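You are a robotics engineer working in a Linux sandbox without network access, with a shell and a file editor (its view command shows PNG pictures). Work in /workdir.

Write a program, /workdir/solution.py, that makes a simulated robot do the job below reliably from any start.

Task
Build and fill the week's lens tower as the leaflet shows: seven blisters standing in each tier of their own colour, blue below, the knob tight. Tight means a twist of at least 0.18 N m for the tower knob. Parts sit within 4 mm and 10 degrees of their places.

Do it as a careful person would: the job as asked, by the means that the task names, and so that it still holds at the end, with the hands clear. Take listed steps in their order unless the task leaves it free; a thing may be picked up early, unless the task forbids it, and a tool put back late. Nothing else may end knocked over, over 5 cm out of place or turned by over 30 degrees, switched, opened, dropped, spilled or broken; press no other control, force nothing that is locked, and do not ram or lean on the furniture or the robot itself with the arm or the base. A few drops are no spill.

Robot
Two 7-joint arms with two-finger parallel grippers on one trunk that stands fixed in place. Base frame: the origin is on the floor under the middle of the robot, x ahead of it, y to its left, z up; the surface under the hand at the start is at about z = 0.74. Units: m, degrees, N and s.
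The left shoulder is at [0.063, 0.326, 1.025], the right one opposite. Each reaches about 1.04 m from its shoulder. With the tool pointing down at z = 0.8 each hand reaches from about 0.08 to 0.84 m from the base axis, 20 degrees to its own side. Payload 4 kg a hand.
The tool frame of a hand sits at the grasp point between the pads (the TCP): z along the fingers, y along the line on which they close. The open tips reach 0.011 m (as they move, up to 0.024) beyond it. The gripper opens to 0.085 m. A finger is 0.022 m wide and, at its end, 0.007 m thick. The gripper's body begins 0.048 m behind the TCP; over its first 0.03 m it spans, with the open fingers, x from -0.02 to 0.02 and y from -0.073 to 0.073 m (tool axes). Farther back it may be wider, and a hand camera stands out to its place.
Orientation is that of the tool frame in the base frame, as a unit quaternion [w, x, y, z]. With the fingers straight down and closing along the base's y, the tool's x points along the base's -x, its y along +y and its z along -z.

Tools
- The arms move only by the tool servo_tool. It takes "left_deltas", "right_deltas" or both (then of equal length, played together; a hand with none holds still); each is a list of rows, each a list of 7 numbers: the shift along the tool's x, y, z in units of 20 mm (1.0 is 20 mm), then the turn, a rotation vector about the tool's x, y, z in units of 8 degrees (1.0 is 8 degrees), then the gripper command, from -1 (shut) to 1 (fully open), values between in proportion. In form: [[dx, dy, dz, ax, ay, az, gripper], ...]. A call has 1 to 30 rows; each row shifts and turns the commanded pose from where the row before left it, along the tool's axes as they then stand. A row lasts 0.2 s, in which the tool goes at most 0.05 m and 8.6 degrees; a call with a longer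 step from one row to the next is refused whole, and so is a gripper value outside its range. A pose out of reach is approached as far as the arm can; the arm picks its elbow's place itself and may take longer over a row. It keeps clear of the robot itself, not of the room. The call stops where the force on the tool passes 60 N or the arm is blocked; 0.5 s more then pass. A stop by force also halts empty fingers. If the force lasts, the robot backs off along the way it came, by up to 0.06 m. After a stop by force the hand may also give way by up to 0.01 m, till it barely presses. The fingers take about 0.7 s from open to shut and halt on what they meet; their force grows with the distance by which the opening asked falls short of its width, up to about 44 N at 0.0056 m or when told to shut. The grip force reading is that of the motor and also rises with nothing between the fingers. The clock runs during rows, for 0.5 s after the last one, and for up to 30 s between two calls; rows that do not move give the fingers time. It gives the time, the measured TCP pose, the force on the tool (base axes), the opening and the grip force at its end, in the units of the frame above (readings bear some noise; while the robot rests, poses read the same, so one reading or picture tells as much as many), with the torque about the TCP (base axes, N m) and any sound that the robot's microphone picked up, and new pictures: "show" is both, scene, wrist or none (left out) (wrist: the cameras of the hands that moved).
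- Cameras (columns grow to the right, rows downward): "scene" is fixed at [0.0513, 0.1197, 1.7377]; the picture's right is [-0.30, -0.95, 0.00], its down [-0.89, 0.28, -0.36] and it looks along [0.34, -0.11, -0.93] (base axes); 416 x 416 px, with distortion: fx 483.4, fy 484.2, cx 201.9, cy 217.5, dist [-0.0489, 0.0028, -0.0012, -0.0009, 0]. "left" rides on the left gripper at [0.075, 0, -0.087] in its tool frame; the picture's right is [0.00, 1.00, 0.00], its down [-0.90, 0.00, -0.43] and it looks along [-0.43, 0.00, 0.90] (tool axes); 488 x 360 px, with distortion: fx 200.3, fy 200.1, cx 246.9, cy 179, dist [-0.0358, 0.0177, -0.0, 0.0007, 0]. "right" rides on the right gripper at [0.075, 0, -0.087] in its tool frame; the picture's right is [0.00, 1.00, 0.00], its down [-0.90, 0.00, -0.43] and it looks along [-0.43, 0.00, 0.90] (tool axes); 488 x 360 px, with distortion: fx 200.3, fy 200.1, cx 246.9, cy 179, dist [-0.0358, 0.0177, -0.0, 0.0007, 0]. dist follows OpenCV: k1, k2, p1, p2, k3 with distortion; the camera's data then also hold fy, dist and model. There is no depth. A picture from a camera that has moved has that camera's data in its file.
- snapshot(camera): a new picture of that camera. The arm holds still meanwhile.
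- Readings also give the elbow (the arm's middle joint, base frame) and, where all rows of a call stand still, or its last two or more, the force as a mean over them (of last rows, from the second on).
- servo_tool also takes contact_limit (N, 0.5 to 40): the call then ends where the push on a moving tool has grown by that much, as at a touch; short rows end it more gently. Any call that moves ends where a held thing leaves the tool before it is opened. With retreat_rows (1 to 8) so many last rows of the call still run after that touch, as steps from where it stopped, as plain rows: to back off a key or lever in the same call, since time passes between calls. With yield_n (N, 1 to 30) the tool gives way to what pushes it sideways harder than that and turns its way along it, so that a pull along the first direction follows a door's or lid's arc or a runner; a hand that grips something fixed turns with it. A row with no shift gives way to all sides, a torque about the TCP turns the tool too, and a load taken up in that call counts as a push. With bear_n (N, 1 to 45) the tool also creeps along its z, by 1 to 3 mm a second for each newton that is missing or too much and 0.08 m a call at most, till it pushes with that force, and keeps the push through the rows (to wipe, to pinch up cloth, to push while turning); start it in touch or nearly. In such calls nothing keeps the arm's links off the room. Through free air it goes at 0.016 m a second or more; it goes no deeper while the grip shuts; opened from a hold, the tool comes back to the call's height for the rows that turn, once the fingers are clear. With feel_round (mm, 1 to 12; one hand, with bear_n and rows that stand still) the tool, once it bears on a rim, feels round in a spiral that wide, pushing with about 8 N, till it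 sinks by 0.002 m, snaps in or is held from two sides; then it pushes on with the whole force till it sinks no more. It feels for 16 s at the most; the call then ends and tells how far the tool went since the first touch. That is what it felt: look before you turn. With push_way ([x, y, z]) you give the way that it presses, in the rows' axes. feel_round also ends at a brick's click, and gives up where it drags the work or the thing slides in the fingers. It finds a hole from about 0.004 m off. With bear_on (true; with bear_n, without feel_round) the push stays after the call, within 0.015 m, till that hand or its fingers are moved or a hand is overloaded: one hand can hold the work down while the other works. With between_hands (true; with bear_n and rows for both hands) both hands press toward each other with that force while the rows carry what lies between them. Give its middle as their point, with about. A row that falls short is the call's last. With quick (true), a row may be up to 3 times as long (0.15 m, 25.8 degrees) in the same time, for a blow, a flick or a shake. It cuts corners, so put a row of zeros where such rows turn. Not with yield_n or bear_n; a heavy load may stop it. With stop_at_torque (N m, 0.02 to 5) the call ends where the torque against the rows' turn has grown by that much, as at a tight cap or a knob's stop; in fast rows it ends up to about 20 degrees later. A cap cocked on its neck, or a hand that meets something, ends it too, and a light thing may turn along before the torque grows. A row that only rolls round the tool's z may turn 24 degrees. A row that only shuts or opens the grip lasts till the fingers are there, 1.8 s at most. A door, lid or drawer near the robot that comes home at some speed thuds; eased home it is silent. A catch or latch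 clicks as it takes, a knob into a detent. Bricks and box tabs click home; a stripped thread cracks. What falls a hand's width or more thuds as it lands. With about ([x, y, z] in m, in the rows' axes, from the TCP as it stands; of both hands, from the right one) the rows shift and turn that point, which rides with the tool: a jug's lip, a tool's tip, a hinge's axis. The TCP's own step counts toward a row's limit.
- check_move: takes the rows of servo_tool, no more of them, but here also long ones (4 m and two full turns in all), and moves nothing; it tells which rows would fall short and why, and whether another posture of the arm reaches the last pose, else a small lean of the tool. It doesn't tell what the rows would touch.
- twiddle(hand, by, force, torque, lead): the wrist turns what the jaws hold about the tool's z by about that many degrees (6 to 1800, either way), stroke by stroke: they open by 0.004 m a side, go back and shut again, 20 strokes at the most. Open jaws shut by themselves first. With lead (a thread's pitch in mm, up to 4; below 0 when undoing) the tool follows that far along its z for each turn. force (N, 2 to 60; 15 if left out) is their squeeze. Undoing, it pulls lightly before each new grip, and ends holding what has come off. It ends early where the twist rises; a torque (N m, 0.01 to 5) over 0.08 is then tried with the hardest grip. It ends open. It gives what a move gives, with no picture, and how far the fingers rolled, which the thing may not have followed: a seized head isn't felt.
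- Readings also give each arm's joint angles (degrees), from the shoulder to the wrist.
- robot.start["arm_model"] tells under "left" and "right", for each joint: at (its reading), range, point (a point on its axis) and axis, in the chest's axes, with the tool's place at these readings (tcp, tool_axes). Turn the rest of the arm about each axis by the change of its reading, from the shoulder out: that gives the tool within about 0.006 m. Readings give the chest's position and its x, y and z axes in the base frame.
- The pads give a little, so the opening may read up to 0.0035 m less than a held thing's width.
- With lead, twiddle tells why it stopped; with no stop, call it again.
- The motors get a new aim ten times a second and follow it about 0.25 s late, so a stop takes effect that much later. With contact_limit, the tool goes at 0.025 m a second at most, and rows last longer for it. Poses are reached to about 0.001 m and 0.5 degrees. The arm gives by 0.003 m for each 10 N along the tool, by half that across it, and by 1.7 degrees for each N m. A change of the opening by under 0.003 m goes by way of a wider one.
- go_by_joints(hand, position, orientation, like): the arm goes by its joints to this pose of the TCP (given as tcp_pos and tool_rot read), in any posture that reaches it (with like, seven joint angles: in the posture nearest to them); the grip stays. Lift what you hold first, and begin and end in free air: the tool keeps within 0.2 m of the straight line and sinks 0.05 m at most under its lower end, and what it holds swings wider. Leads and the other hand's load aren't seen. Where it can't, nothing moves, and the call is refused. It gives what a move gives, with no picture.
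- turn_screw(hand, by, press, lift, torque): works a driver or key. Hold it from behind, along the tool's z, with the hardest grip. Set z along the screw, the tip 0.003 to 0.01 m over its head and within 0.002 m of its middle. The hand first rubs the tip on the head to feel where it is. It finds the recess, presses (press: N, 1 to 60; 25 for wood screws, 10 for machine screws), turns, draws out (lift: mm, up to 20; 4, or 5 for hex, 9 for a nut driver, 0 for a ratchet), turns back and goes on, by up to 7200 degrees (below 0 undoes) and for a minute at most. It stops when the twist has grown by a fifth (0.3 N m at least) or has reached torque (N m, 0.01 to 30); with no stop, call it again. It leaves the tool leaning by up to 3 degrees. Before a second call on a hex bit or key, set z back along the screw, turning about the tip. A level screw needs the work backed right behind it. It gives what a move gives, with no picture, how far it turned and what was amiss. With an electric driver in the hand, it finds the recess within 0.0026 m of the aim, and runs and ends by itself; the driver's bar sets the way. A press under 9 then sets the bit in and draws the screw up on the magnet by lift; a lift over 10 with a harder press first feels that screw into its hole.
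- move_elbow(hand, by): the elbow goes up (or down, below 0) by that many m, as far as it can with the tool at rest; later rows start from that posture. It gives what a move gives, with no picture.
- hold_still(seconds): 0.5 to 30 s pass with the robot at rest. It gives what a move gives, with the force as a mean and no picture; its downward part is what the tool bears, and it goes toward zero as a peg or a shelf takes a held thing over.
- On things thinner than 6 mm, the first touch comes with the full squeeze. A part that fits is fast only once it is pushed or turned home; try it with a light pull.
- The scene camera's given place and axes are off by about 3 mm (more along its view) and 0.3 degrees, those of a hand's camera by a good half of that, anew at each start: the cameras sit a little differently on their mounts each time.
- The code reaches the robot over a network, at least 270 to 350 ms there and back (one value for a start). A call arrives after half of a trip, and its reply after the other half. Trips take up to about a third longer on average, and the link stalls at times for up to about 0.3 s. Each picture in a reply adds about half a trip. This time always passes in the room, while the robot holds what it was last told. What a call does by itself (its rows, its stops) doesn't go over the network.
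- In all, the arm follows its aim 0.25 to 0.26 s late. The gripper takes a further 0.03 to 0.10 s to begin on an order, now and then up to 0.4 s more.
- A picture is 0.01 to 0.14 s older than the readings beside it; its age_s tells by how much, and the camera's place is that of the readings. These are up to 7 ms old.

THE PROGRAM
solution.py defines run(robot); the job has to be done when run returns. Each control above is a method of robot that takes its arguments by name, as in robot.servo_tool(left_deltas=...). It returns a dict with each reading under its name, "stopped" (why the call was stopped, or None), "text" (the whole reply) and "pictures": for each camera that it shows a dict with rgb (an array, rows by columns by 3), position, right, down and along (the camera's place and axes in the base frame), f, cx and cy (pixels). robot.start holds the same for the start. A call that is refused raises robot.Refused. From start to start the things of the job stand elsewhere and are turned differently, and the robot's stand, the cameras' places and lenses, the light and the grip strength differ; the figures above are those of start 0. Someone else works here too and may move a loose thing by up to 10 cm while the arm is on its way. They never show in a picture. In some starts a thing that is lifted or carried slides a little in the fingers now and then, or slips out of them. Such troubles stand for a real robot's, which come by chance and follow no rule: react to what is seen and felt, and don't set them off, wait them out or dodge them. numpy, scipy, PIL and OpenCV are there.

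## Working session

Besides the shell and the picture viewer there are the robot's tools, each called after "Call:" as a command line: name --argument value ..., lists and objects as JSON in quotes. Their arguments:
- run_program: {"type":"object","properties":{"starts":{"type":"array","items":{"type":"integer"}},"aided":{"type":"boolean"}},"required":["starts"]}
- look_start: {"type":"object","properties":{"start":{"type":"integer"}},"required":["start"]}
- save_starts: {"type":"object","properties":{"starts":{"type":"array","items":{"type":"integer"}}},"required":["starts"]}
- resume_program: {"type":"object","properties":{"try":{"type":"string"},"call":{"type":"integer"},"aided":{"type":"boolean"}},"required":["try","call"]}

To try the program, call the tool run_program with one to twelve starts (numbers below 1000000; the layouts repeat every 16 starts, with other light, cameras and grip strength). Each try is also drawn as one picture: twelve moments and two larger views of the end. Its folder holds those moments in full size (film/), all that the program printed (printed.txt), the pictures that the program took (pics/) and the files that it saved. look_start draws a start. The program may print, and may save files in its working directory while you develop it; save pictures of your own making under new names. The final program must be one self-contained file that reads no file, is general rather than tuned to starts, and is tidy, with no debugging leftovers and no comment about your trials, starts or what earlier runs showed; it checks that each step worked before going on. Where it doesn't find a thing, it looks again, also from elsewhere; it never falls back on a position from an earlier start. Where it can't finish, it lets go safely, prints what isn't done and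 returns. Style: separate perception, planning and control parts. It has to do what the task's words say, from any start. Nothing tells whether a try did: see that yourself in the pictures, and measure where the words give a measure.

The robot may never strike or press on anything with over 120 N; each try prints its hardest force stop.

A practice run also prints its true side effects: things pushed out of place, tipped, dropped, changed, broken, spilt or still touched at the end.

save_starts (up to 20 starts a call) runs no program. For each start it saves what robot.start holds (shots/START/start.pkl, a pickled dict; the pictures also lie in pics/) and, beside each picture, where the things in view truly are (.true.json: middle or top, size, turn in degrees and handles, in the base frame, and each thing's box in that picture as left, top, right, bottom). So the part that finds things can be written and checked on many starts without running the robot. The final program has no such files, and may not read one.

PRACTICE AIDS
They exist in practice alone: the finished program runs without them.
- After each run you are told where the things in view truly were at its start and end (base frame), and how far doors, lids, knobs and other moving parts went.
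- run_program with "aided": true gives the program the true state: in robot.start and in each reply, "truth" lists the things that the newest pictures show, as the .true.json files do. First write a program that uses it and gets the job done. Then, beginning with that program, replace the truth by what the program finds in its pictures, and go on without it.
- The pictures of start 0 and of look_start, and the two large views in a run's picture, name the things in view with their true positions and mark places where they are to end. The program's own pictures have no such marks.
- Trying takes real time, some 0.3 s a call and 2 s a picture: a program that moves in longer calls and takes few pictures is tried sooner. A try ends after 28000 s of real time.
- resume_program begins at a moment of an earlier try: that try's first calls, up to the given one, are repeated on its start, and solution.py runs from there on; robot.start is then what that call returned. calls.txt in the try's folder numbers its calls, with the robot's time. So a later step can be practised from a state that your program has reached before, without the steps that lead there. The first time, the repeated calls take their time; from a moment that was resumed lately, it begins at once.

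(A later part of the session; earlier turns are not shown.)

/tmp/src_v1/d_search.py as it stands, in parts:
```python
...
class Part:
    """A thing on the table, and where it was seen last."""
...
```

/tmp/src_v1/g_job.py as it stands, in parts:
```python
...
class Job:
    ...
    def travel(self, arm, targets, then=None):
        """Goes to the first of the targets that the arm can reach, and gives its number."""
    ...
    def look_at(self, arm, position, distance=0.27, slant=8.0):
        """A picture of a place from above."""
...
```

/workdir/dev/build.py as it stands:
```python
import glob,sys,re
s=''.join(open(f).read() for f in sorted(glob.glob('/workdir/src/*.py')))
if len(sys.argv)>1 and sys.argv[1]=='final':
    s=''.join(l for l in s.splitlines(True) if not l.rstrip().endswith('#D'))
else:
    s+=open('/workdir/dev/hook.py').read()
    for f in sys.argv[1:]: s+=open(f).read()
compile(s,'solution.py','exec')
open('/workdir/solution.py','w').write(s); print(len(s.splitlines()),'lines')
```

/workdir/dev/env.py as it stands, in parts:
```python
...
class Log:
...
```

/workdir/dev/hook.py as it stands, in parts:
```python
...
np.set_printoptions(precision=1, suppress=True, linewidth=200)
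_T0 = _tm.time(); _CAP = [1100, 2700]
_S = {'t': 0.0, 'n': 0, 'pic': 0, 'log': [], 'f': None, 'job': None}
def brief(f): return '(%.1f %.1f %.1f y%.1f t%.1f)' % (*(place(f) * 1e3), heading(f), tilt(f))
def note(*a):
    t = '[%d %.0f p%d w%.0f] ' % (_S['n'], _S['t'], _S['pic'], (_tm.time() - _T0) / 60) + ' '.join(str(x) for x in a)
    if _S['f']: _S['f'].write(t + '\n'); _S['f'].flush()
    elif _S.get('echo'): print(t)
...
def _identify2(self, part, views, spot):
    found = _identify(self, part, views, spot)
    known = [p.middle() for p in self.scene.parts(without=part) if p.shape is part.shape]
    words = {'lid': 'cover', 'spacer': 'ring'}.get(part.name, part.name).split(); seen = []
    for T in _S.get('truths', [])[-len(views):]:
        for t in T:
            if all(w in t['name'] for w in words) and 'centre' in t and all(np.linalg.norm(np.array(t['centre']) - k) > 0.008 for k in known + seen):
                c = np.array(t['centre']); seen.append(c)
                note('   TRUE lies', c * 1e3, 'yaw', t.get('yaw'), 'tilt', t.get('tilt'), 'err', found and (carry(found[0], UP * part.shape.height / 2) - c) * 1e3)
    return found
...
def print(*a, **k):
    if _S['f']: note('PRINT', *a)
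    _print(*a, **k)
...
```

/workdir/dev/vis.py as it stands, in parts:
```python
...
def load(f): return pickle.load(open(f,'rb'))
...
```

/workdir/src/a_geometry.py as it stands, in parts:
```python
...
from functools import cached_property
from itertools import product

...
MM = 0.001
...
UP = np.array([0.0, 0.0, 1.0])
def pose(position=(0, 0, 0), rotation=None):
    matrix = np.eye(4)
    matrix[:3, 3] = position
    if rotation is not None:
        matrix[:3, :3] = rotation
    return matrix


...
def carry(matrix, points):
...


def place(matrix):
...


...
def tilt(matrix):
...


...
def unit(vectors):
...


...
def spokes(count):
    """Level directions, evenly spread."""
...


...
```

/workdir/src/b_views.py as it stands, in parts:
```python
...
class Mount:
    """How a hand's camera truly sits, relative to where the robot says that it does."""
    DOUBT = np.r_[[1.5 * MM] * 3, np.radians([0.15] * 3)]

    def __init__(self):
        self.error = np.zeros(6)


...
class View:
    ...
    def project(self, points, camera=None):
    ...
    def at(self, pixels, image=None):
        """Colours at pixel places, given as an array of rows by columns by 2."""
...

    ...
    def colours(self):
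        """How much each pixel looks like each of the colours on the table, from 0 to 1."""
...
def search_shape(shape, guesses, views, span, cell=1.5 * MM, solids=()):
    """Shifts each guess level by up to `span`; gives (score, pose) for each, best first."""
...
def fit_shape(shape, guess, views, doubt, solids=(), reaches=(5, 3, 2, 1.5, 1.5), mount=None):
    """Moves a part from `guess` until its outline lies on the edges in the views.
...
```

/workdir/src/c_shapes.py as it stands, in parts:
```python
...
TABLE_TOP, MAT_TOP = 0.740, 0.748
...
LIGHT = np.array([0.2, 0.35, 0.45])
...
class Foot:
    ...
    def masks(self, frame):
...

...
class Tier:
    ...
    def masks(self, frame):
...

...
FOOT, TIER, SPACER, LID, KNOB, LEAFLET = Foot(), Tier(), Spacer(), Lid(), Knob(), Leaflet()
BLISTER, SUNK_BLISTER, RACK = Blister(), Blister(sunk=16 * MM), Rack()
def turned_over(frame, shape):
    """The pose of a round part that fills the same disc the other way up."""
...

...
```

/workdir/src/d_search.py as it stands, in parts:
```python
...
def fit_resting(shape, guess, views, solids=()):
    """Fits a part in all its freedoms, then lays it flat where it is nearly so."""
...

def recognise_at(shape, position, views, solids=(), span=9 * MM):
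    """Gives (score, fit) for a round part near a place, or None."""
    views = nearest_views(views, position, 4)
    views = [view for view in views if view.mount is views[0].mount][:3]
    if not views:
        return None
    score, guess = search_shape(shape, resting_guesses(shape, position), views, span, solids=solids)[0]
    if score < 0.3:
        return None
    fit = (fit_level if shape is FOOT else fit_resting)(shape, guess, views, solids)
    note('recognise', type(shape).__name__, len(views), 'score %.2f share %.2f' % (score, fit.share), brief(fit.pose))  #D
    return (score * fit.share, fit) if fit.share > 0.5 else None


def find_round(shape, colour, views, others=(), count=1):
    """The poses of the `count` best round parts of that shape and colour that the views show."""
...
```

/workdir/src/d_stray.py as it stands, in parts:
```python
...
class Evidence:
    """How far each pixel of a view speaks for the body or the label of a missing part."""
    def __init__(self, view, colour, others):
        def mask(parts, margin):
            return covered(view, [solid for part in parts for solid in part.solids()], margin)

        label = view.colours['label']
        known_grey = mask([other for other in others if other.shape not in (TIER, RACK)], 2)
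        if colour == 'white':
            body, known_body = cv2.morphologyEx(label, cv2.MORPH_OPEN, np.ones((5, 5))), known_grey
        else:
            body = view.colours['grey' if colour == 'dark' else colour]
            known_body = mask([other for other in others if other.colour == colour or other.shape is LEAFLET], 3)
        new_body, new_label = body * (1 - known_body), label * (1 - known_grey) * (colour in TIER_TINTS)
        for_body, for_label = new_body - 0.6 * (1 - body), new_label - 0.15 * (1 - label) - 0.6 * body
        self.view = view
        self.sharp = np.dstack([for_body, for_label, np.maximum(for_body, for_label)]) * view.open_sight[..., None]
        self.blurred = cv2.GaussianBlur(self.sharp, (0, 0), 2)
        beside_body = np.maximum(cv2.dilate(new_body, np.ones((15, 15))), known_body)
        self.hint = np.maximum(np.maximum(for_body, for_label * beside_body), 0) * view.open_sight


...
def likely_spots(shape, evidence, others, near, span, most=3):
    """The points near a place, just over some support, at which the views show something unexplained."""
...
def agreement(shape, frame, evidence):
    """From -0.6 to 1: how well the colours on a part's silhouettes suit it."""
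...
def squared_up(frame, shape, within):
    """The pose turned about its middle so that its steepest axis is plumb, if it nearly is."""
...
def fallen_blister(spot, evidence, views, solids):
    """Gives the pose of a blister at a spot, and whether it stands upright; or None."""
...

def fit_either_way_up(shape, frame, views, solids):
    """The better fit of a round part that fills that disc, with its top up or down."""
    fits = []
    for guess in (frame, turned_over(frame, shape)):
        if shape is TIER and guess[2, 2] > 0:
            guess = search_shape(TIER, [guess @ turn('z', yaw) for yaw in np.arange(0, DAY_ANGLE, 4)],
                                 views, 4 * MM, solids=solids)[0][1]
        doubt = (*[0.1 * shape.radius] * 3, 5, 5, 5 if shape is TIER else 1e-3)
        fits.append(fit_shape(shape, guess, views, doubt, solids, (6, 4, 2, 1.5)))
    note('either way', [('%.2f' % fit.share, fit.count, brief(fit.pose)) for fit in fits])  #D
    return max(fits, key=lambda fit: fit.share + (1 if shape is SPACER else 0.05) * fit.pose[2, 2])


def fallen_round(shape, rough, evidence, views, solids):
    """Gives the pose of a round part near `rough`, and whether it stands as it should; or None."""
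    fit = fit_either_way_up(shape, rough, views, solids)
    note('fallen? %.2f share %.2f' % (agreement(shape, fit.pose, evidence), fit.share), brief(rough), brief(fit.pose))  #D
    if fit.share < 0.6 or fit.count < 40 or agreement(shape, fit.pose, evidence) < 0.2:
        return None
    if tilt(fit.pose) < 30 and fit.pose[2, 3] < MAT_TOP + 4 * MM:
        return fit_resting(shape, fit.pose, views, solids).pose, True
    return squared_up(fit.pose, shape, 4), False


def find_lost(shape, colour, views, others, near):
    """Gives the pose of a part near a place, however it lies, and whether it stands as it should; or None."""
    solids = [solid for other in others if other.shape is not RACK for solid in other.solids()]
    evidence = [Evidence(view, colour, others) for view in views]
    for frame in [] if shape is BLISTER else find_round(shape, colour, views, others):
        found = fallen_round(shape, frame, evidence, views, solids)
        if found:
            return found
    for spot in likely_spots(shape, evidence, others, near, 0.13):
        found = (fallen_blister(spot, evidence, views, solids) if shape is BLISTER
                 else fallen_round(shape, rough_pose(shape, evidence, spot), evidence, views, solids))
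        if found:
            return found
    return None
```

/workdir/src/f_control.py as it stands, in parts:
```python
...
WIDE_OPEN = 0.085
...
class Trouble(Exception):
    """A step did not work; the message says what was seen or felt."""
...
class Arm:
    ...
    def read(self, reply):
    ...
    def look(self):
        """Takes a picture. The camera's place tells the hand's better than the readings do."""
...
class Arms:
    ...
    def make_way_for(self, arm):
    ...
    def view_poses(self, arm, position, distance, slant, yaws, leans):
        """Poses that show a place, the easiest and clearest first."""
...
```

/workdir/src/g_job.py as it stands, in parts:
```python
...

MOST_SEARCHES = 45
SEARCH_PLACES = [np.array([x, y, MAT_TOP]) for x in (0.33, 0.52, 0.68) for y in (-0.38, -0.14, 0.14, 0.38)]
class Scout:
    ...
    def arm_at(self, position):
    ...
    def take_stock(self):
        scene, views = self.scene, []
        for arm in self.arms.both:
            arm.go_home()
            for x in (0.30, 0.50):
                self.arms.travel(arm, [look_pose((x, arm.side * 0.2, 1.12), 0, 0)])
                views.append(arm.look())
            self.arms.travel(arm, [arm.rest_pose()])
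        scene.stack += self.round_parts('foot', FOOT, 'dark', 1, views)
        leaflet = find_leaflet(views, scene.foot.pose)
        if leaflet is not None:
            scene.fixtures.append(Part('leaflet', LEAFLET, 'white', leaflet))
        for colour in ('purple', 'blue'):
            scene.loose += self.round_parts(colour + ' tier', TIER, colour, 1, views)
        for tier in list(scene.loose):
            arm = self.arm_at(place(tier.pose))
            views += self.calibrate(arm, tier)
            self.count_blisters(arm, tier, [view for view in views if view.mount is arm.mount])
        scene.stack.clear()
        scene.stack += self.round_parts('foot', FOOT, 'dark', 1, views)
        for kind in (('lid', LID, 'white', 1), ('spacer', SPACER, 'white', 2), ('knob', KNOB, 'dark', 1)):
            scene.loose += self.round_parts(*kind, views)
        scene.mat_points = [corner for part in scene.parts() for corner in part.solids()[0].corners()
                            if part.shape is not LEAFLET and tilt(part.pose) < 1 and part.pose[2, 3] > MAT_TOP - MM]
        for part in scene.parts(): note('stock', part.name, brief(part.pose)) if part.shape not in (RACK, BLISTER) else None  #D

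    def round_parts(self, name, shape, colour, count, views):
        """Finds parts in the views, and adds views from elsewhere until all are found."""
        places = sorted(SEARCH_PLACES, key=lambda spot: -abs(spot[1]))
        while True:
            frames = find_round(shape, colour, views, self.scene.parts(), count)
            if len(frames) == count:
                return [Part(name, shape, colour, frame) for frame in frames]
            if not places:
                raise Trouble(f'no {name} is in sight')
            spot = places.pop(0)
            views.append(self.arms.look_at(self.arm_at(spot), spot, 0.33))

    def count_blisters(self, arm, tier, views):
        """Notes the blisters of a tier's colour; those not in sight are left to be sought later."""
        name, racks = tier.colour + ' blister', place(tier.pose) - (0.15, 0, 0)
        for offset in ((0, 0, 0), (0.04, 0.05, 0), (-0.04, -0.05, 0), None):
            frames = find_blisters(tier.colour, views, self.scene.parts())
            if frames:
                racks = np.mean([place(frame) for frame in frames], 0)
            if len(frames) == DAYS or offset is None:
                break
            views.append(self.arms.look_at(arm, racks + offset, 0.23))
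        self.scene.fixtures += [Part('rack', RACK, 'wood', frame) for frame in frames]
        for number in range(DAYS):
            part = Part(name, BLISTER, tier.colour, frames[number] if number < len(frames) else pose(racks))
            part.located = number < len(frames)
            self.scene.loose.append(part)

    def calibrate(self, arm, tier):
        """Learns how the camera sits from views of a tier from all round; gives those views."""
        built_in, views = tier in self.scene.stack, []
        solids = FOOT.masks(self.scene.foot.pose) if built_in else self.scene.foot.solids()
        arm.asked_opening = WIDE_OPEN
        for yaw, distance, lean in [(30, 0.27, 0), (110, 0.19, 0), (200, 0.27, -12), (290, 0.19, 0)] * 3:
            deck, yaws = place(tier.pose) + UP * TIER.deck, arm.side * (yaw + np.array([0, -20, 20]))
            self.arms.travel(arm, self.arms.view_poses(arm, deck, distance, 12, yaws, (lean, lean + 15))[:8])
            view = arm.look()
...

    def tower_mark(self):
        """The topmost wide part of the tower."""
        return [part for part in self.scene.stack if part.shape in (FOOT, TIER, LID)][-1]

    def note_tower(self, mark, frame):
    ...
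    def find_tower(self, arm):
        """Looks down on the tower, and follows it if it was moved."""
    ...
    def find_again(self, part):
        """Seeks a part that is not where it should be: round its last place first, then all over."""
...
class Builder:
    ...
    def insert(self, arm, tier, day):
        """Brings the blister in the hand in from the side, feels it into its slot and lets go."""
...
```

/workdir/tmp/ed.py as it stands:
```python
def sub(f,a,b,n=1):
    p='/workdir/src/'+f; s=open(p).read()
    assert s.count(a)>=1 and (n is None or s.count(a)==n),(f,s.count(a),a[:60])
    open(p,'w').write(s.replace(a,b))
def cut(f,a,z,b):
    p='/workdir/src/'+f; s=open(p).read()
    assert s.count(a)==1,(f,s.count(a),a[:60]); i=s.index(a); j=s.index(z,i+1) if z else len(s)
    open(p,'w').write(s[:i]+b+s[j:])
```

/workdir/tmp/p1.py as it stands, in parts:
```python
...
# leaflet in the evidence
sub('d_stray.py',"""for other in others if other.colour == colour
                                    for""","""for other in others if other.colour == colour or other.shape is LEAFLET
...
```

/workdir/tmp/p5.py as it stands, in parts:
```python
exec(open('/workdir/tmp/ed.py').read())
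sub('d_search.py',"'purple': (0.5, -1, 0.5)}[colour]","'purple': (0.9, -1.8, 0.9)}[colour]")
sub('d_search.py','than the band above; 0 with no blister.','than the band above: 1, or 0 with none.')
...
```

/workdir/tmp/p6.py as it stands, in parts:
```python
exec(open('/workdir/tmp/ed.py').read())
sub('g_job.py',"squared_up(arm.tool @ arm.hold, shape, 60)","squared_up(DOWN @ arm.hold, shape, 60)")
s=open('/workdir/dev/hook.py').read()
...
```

View /workdir/tmp/a.png

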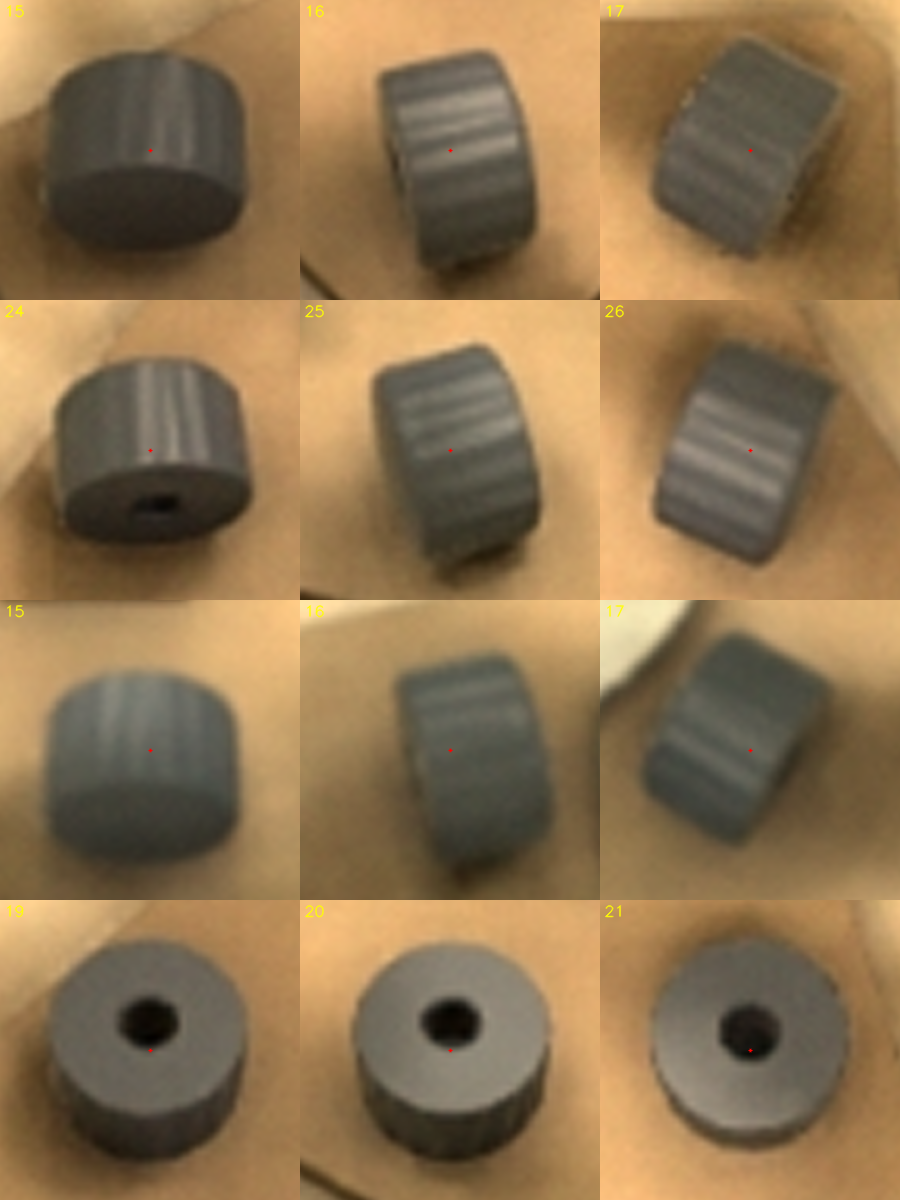

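```bash
cd /workdir; cat > tmp/p.py <<'E'
import sys; sys.path.insert(0,'/workdir/tmp')
from ed import *
sub('b_views.py',"DOUBT = np.r_[[1.5 * MM] * 3, np.radians([0.15] * 3)]","DOUBT = np.r_[1.5 * MM, 1.5 * MM, 3.5 * MM, np.radians([0.15] * 3)]")
sub('d_stray.py',"""            body = view.colours['grey' if colour == 'dark' else colour]
""","""            body = view.colours['grey' if colour == 'dark' else colour]
            if colour == 'dark':
                body = body * (1 - cv2.dilate(cv2.erode(body, np.ones((45, 45))), np.ones((61, 61))))
""")
sub('d_stray.py','''def fit_either_way_up(''','''def hole_contrast(frame, views):
    """Above 0 where the views show a hole in the knob's underside, and below 0 where it is plain."""
    hole = np.vstack([spokes(8) * radius for radius in (1.5 * MM, 3 * MM)])
    face = np.vstack([spokes(16) * radius for radius in (8 * MM, 11 * MM)])
    contrast = 0.0
    for view in views:
        facing = max(unit(place(frame) - view.eye) @ frame[:3, 2] - 0.2, 0)
        inner, outer = (view.at(view.project(carry(frame, points))[None])[0] @ LIGHT for points in (hole, face))
        contrast += facing * (1 - np.percentile(inner, 25) / max(np.median(outer), 0.01) - 0.17)
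    return contrast


def fit_either_way_up(''')
sub('d_stray.py',"""    return max(fits, key=lambda fit: fit.share + (1 if shape is SPACER else 0.05) * fit.pose[2, 2])
""","""    best = max(fits, key=lambda fit: fit.share + (1 if shape is SPACER else 0.05) * fit.pose[2, 2])
    if shape is KNOB:
        note('hole', [round(hole_contrast(f, views), 3) for f in (best.pose, turned_over(best.pose, KNOB))])  #D
        best.pose = max(best.pose, turned_over(best.pose, KNOB), key=lambda way: hole_contrast(way, views))
    return best
""")
cut('g_job.py',"        for tier in list(scene.loose):\n","        for kind in","""        for tier in list(scene.loose):
            arm = self.arm_at(place(tier.pose))
            views += self.calibrate(arm, tier, [view for view in views if view.mount is arm.mount])
            self.count_blisters(arm, tier, [view for view in views if view.mount is arm.mount])
""")
cut('g_job.py',"    def round_parts(","    def count_blisters",'''    def round_parts(self, name, shape, colour, count, views):
        """Finds parts in the views, and looks from elsewhere for those that they do not show."""
        places, parts, latest = sorted(SEARCH_PLACES, key=lambda spot: -abs(spot[1])), [], views
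        while True:
            frames = find_round(shape, colour, latest, self.scene.parts() + parts, count - len(parts))
            parts += [Part(name, shape, colour, frame) for frame in frames]
            if len(parts) == count:
                return parts
            if not places:
                raise Trouble(f'no {name} is in sight')
            spot = places.pop(0)
            latest = [self.arms.look_at(self.arm_at(spot), spot, 0.33)]
            views += latest

''')
cut('g_job.py',"    def calibrate(","    def tower_mark",'''    def calibrate(self, arm, tier, overview=()):
        """Learns how the camera sits from views of a tier from all round; gives those views."""
        built_in, foot, views = tier in self.scene.stack, self.scene.foot, []
        arm.asked_opening = WIDE_OPEN
        for yaw, distance, lean in [(30, 0.27, 0), (110, 0.19, 0), (200, 0.27, -12), (290, 0.19, 0)] * 3:
            deck, yaws = place(tier.pose) + UP * TIER.deck, arm.side * (yaw + np.array([0, -20, 20]))
            self.arms.travel(arm, self.arms.view_poses(arm, deck, distance, 12, yaws, (lean, lean + 15))[:8])
            view, solids = arm.look(), FOOT.masks(foot.pose) if built_in else foot.solids()
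            guess = search_shape(TIER, [tier.pose], [view], 6 * MM, solids=solids)[0][1]
            if fit_shape(TIER, guess, [view], (4 * MM, 4 * MM, 3 * MM, 2, 2, 3), solids).share < 0.6:
                views = []
                self.find_tower(arm) if built_in else self.find_again(tier)
                self.arms.make_way_for(arm)
                continue
            views.append(view)
            if len(views) == 4:
                # The foot stands on the mat, and so tells whether a loose tier does too.
                if not built_in and fit_mount(FOOT, foot.pose, [*overview, *views]) is not None:
                    tier.pose = fit_resting(TIER, tier.pose, views, solids).pose
                frame = fit_mount(TIER, tier.pose, views, solids)
                note('mount', arm.name, arm.mount.error[:3] * 1e3, np.degrees(arm.mount.error[3:]), frame is not None and brief(frame))  #D
                if frame is not None:
                    if built_in:
                        self.note_tower(tier, frame)
                    tier.pose = tier.pose if built_in else frame
                    return views
                views = []
        raise Trouble(f'the views of the {tier.name} do not agree')

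''')
sub('d_search.py','''def recognise_at(''','''def fit_mount(shape, guess, views, solids=()):
    """Fits the camera's seat to its views of a part at a known height; gives the part's pose, or None."""
    mount, lean = views[0].mount, 4 if tilt(guess) > 1 else 1e-3
    earlier, doubt = mount.error, (5 * MM, 5 * MM, 0.1 * MM * lean, lean, lean, 5 if shape is TIER else 1e-3)
    fit = fit_shape(shape, guess, views, doubt, solids, (5, 4, 3, 2, 1.5, 1.5), mount)
    note('fit mount', type(shape).__name__, np.round(fit.shares, 2), mount.error[:3] * 1e3, brief(fit.pose))  #D
    if (min(fit.shares) if shape is TIER else fit.share) > 0.6:
        return fit.pose
    mount.error = earlier
    return None


def recognise_at(''')
sub('g_job.py',"MOST_SEARCHES = 45","MOST_SEARCHES = 70")
E
python tmp/p.py; cat > tmp/r5.py <<'E'
import sys; sys.path.insert(0,'/workdir/dev')
from env import *
for r,ns,c in (('025_start0',(15,16,17),(.541,-.244,.764)),('025_start0',(24,25,26),(.442,-.247,.764)),('025_start1',(15,16,17),(.285,-.035,.764)),('025_start1',(18,19,20),(.285,-.035,.764)),('025_start0',(19,20,21),(.495,-.244,.757)),('025_start0',(28,29,30),(.54,-.244,.757)),('025_start4',(15,16,17),None)):
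    L=Log(r); V=[L.view(n) for n in ns]
    if c is None:
        import re; m=re.search(r'put down knob False \((\S+) (\S+)',open(L.d+'/notes.txt').read()); c=(float(m[1])*MM,float(m[2])*MM,.764); print(c, m.string[m.start()-22:m.start()])
    f=find_lost(KNOB,'dark',V,V[0].parts,np.array(c)); print('==',r,ns,f and (brief(f[0]),f[0][:3,2],f[1]))
E
python tmp/r5.py | grep -v recognise | cut -c1-160
```

```text
[0 0 p0 w0] either way [('0.45', 167, '(542.6 -243.0 751.2 y3.1 t22.2)'), ('0.45', 173, '(538.6 -249.6 767.9 y-176.4 t155.9)')]
[0 0 p0 w0] hole [np.float64(0.0), np.float64(-0.342)]
[0 0 p0 w0] fallen? 0.30 share 0.45 (542.4 -243.7 750.1 y3.5 t24.4) (542.6 -243.0 751.2 y3.1 t22.2)
[0 0 p0 w0] either way [('0.66', 200, '(546.3 -235.8 763.5 y-120.0 t90.2)'), ('0.64', 200, '(537.1 -251.8 763.4 y60.3 t90.0)')]
[0 0 p0 w0] hole [np.float64(-0.031), np.float64(0.0)]
[0 0 p0 w0] fallen? 0.51 share 0.66 (546.9 -234.7 762.8 y-121.6 t95.2) (537.1 -251.8 763.4 y60.0 t89.8)
== 025_start0 (15, 16, 17) ('(537.1 -251.8 763.4 y60.0 t89.8)', array([0.5 , 0.87, 0.  ]), False)
[0 0 p0 w0] either way [('0.68', 202, '(449.8 -241.0 762.7 y-141.9 t86.5)'), ('0.70', 202, '(434.8 -251.9 763.8 y38.0 t93.2)')]
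[0 0 p0 w0] hole [np.float64(0.0), np.float64(0.108)]
[0 0 p0 w0] fallen? 0.57 share 0.70 (450.7 -240.9 761.7 y-145.8 t88.3) (449.8 -241.0 762.7 y-142.0 t86.8)
== 025_start0 (24, 25, 26) ('(449.8 -241.0 762.7 y-142.0 t86.8)', array([-0.81, -0.59,  0.06]), False)
[0 0 p0 w0] either way [('0.45', 168, '(286.6 -31.2 749.7 y0.0 t23.5)'), ('0.44', 176, '(286.1 -39.2 766.5 y-179.9 t154.0)')]
[0 0 p0 w0] hole [np.float64(0.0), np.float64(-0.34)]
[0 0 p0 w0] fallen? 0.55 share 0.45 (286.8 -31.9 748.5 y0.0 t23.3) (286.6 -31.2 749.7 y0.0 t23.5)
[0 0 p0 w0] either way [('0.72', 200, '(286.4 -22.7 762.6 y89.7 t88.9)'), ('0.71', 200, '(286.1 -41.2 763.0 y-90.4 t91.2)')]
[0 0 p0 w0] hole [np.float64(-0.031), np.float64(0.0)]
[0 0 p0 w0] fallen? 0.81 share 0.72 (286.2 -21.8 763.8 y87.8 t91.0) (286.1 -41.2 763.0 y-90.3 t91.1)
== 025_start1 (15, 16, 17) ('(286.1 -41.2 763.0 y-90.3 t91.1)', array([ 0.01,  1.  , -0.02]), False)
[0 0 p0 w0] either way [('0.40', 167, '(287.4 -37.6 749.9 y-0.3 t24.5)'), ('0.36', 161, '(284.6 -31.8 766.7 y-179.5 t159.3)')]
[0 0 p0 w0] hole [np.float64(0.0), np.float64(-0.366)]
[0 0 p0 w0] fallen? 0.51 share 0.40 (286.5 -39.6 745.9 y0.1 t22.4) (287.4 -37.6 749.9 y-0.3 t24.5)
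[0 0 p0 w0] either way [('0.71', 198, '(286.0 -41.2 762.5 y90.1 t89.9)'), ('0.70', 198, '(286.0 -22.7 762.5 y-89.9 t90.1)')]
[0 0 p0 w0] hole [np.float64(0.095), np.float64(-0.022)]
[0 0 p0 w0] fallen? 0.76 share 0.71 (286.4 -41.3 762.5 y91.0 t89.8) (286.0 -41.2 762.5 y90.1 t89.9)
== 025_start1 (18, 19, 20) ('(286.0 -41.2 762.5 y90.1 t89.9)', array([-0.,  1.,  0.]), False)
[0 0 p0 w0] either way [('0.91', 151, '(495.5 -244.3 748.6 y0.0 t0.3)'), ('0.77', 150, '(495.9 -244.5 767.1 y180.0 t178.2)')]
[0 0 p0 w0] hole [np.float64(0.0), np.float64(1.491)]
[0 0 p0 w0] fallen? 0.62 share 0.91 (495.3 -244.3 748.0 y0.0 t0.0) (495.5 -244.2 767.1 y-180.0 t179.7)
== 025_start0 (19, 20, 21) ('(495.5 -244.2 767.1 y-180.0 t180.0)', array([ 0.,  0., -1.]), False)
[0 0 p0 w0] either way [('0.90', 166, '(539.4 -244.0 748.7 y-0.0 t0.9)'), ('0.74', 165, '(539.4 -243.7 767.1 y-180.0 t178.8)')]
[0 0 p0 w0] hole [np.float64(0.0), np.float64(1.503)]
[0 0 p0 w0] fallen? 0.53 share 0.90 (539.5 -244.2 748.0 y0.0 t0.0) (539.4 -243.7 767.2 y180.0 t179.1)
== 025_start0 (28, 29, 30) ('(539.4 -243.9 767.2 y-180.0 t180.0)', array([-0.,  0., -1.]), False)
(0.2804, -0.043000000000000003, 0.764)  0.2]
[69 184 p17 w6] 
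[0 0 p0 w0] either way [('0.55', 84, '(291.2 -44.9 749.8 y0.2 t14.0)'), ('0.56', 84, '(286.8 -45.1 767.8 y-179.6 t166.6)')]
[0 0 p0 w0] hole [np.float64(0.0), np.float64(-0.408)]
[0 0 p0 w0] fallen? 0.38 share 0.55 (292.3 -45.9 750.0 y0.6 t13.8) (291.2 -44.9 749.8 y0.2 t14.0)
[0 0 p0 w0] either way [('0.54', 97, '(289.3 -48.0 760.6 y34.1 t165.7)'), ('0.63', 87, '(285.4 -45.9 741.8 y-145.6 t11.8)')]
[0 0 p0 w0] hole [np.float64(0.0), np.float64(-0.402)]
[0 0 p0 w0] fallen? 0.36 share 0.63 (289.7 -48.0 759.7 y34.9 t175.0) (285.4 -45.9 741.8 y-145.6 t11.8)
== 025_start4 (15, 16, 17) ('(285.2 -45.9 743.5 y-145.8 t14.3)', array([ 0.22, -0.11,  0.97]), True)
```

```bash
cd /workdir; cat > tmp/p.py <<'E'
import sys; sys.path.insert(0,'/workdir/tmp')
from ed import *
cut('d_stray.py',"def fallen_round(",None,'''def fallen_round(shape, rough, evidence, views, solids):
    """Gives the share of the edges of a round part near `rough` that fit, and its pose."""
    fit = fit_either_way_up(shape, rough, views, solids)
    note('fallen? %.2f share %.2f' % (agreement(shape, fit.pose, evidence), fit.share), brief(rough), brief(fit.pose))  #D
    return fit.share * (fit.count >= 40 and agreement(shape, fit.pose, evidence) > 0.2), fit.pose


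def find_lost(shape, colour, views, others, near):
    """Gives the pose of a part near a place, however it lies, and whether it stands as it should; or None."""
    solids = [solid for other in others if other.shape is not RACK for solid in other.solids()]
    evidence = [Evidence(view, colour, others) for view in views]
    spots = likely_spots(shape, evidence, others, near, 0.13)
    if shape is BLISTER:
        return next(filter(None, (fallen_blister(spot, evidence, views, solids) for spot in spots)), None)
    share, frame = 0, None
    for rough in chain(find_round(shape, colour, views, others), (rough_pose(shape, evidence, spot) for spot in spots)):
        share, frame = max((share, frame), fallen_round(shape, rough, evidence, views, solids), key=lambda fit: fit[0])
        if share > 0.75:
            break
    if share < 0.58:
        return None
    if tilt(frame) < 30 and frame[2, 3] < MAT_TOP + 4 * MM:
        return fit_resting(shape, frame, views, solids).pose, True
    return squared_up(frame, shape, 4), False

''')
sub('a_geometry.py',"from itertools import product","from itertools import chain, product")
E
python tmp/p.py; sed -i "s/('025_start4',(15,16,17),None)/('025_start4',(15,16,17),None),('025_start4',(18,19,20),None)/" tmp/r5.py; python tmp/r5.py | grep == | cut -c1-160; sed -i "s/'lid': 'cover', /'lid': 'lid', /" dev/hook.py; python - <<'E'
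import pickle,glob
L=pickle.load(open('/workdir/runs/025_start7/log.pkl','rb'))
print(sorted({t['name'] for e in L for t in e.get('reply',{}).get('truth',[])}))
E
sed -i 's/_CAP = \[1100, 2700\]/_CAP = [1400, 3600]/' dev/hook.py; python dev/build.py
```

```text
== 025_start0 (15, 16, 17) ('(537.1 -251.8 763.4 y60.0 t89.8)', array([0.5 , 0.87, 0.  ]), False)
== 025_start0 (24, 25, 26) ('(449.8 -241.0 762.7 y34.2 t86.8)', array([-0.81, -0.59,  0.06]), False)
== 025_start1 (15, 16, 17) ('(286.2 -41.2 762.9 y88.9 t91.0)', array([ 0.01,  1.  , -0.02]), False)
== 025_start1 (18, 19, 20) ('(286.0 -41.2 762.5 y-90.8 t89.8)', array([0., 1., 0.]), False)
== 025_start0 (19, 20, 21) ('(495.5 -244.2 767.1 y-180.0 t180.0)', array([ 0.,  0., -1.]), False)
== 025_start0 (28, 29, 30) ('(539.4 -243.9 767.2 y-180.0 t180.0)', array([-0.,  0., -1.]), False)
== 025_start4 (15, 16, 17) ('(285.2 -45.9 743.5 y-145.8 t14.3)', array([ 0.22, -0.11,  0.97]), True)
== 025_start4 (18, 19, 20) ('(273.3 -37.9 760.7 y-125.8 t90.7)', array([ 0.58,  0.81, -0.01]), False)
['blue lens blister', 'blue tier', 'purple lens blister', 'purple tier', 'spacer ring', 'tower foot']
2395 lines
```

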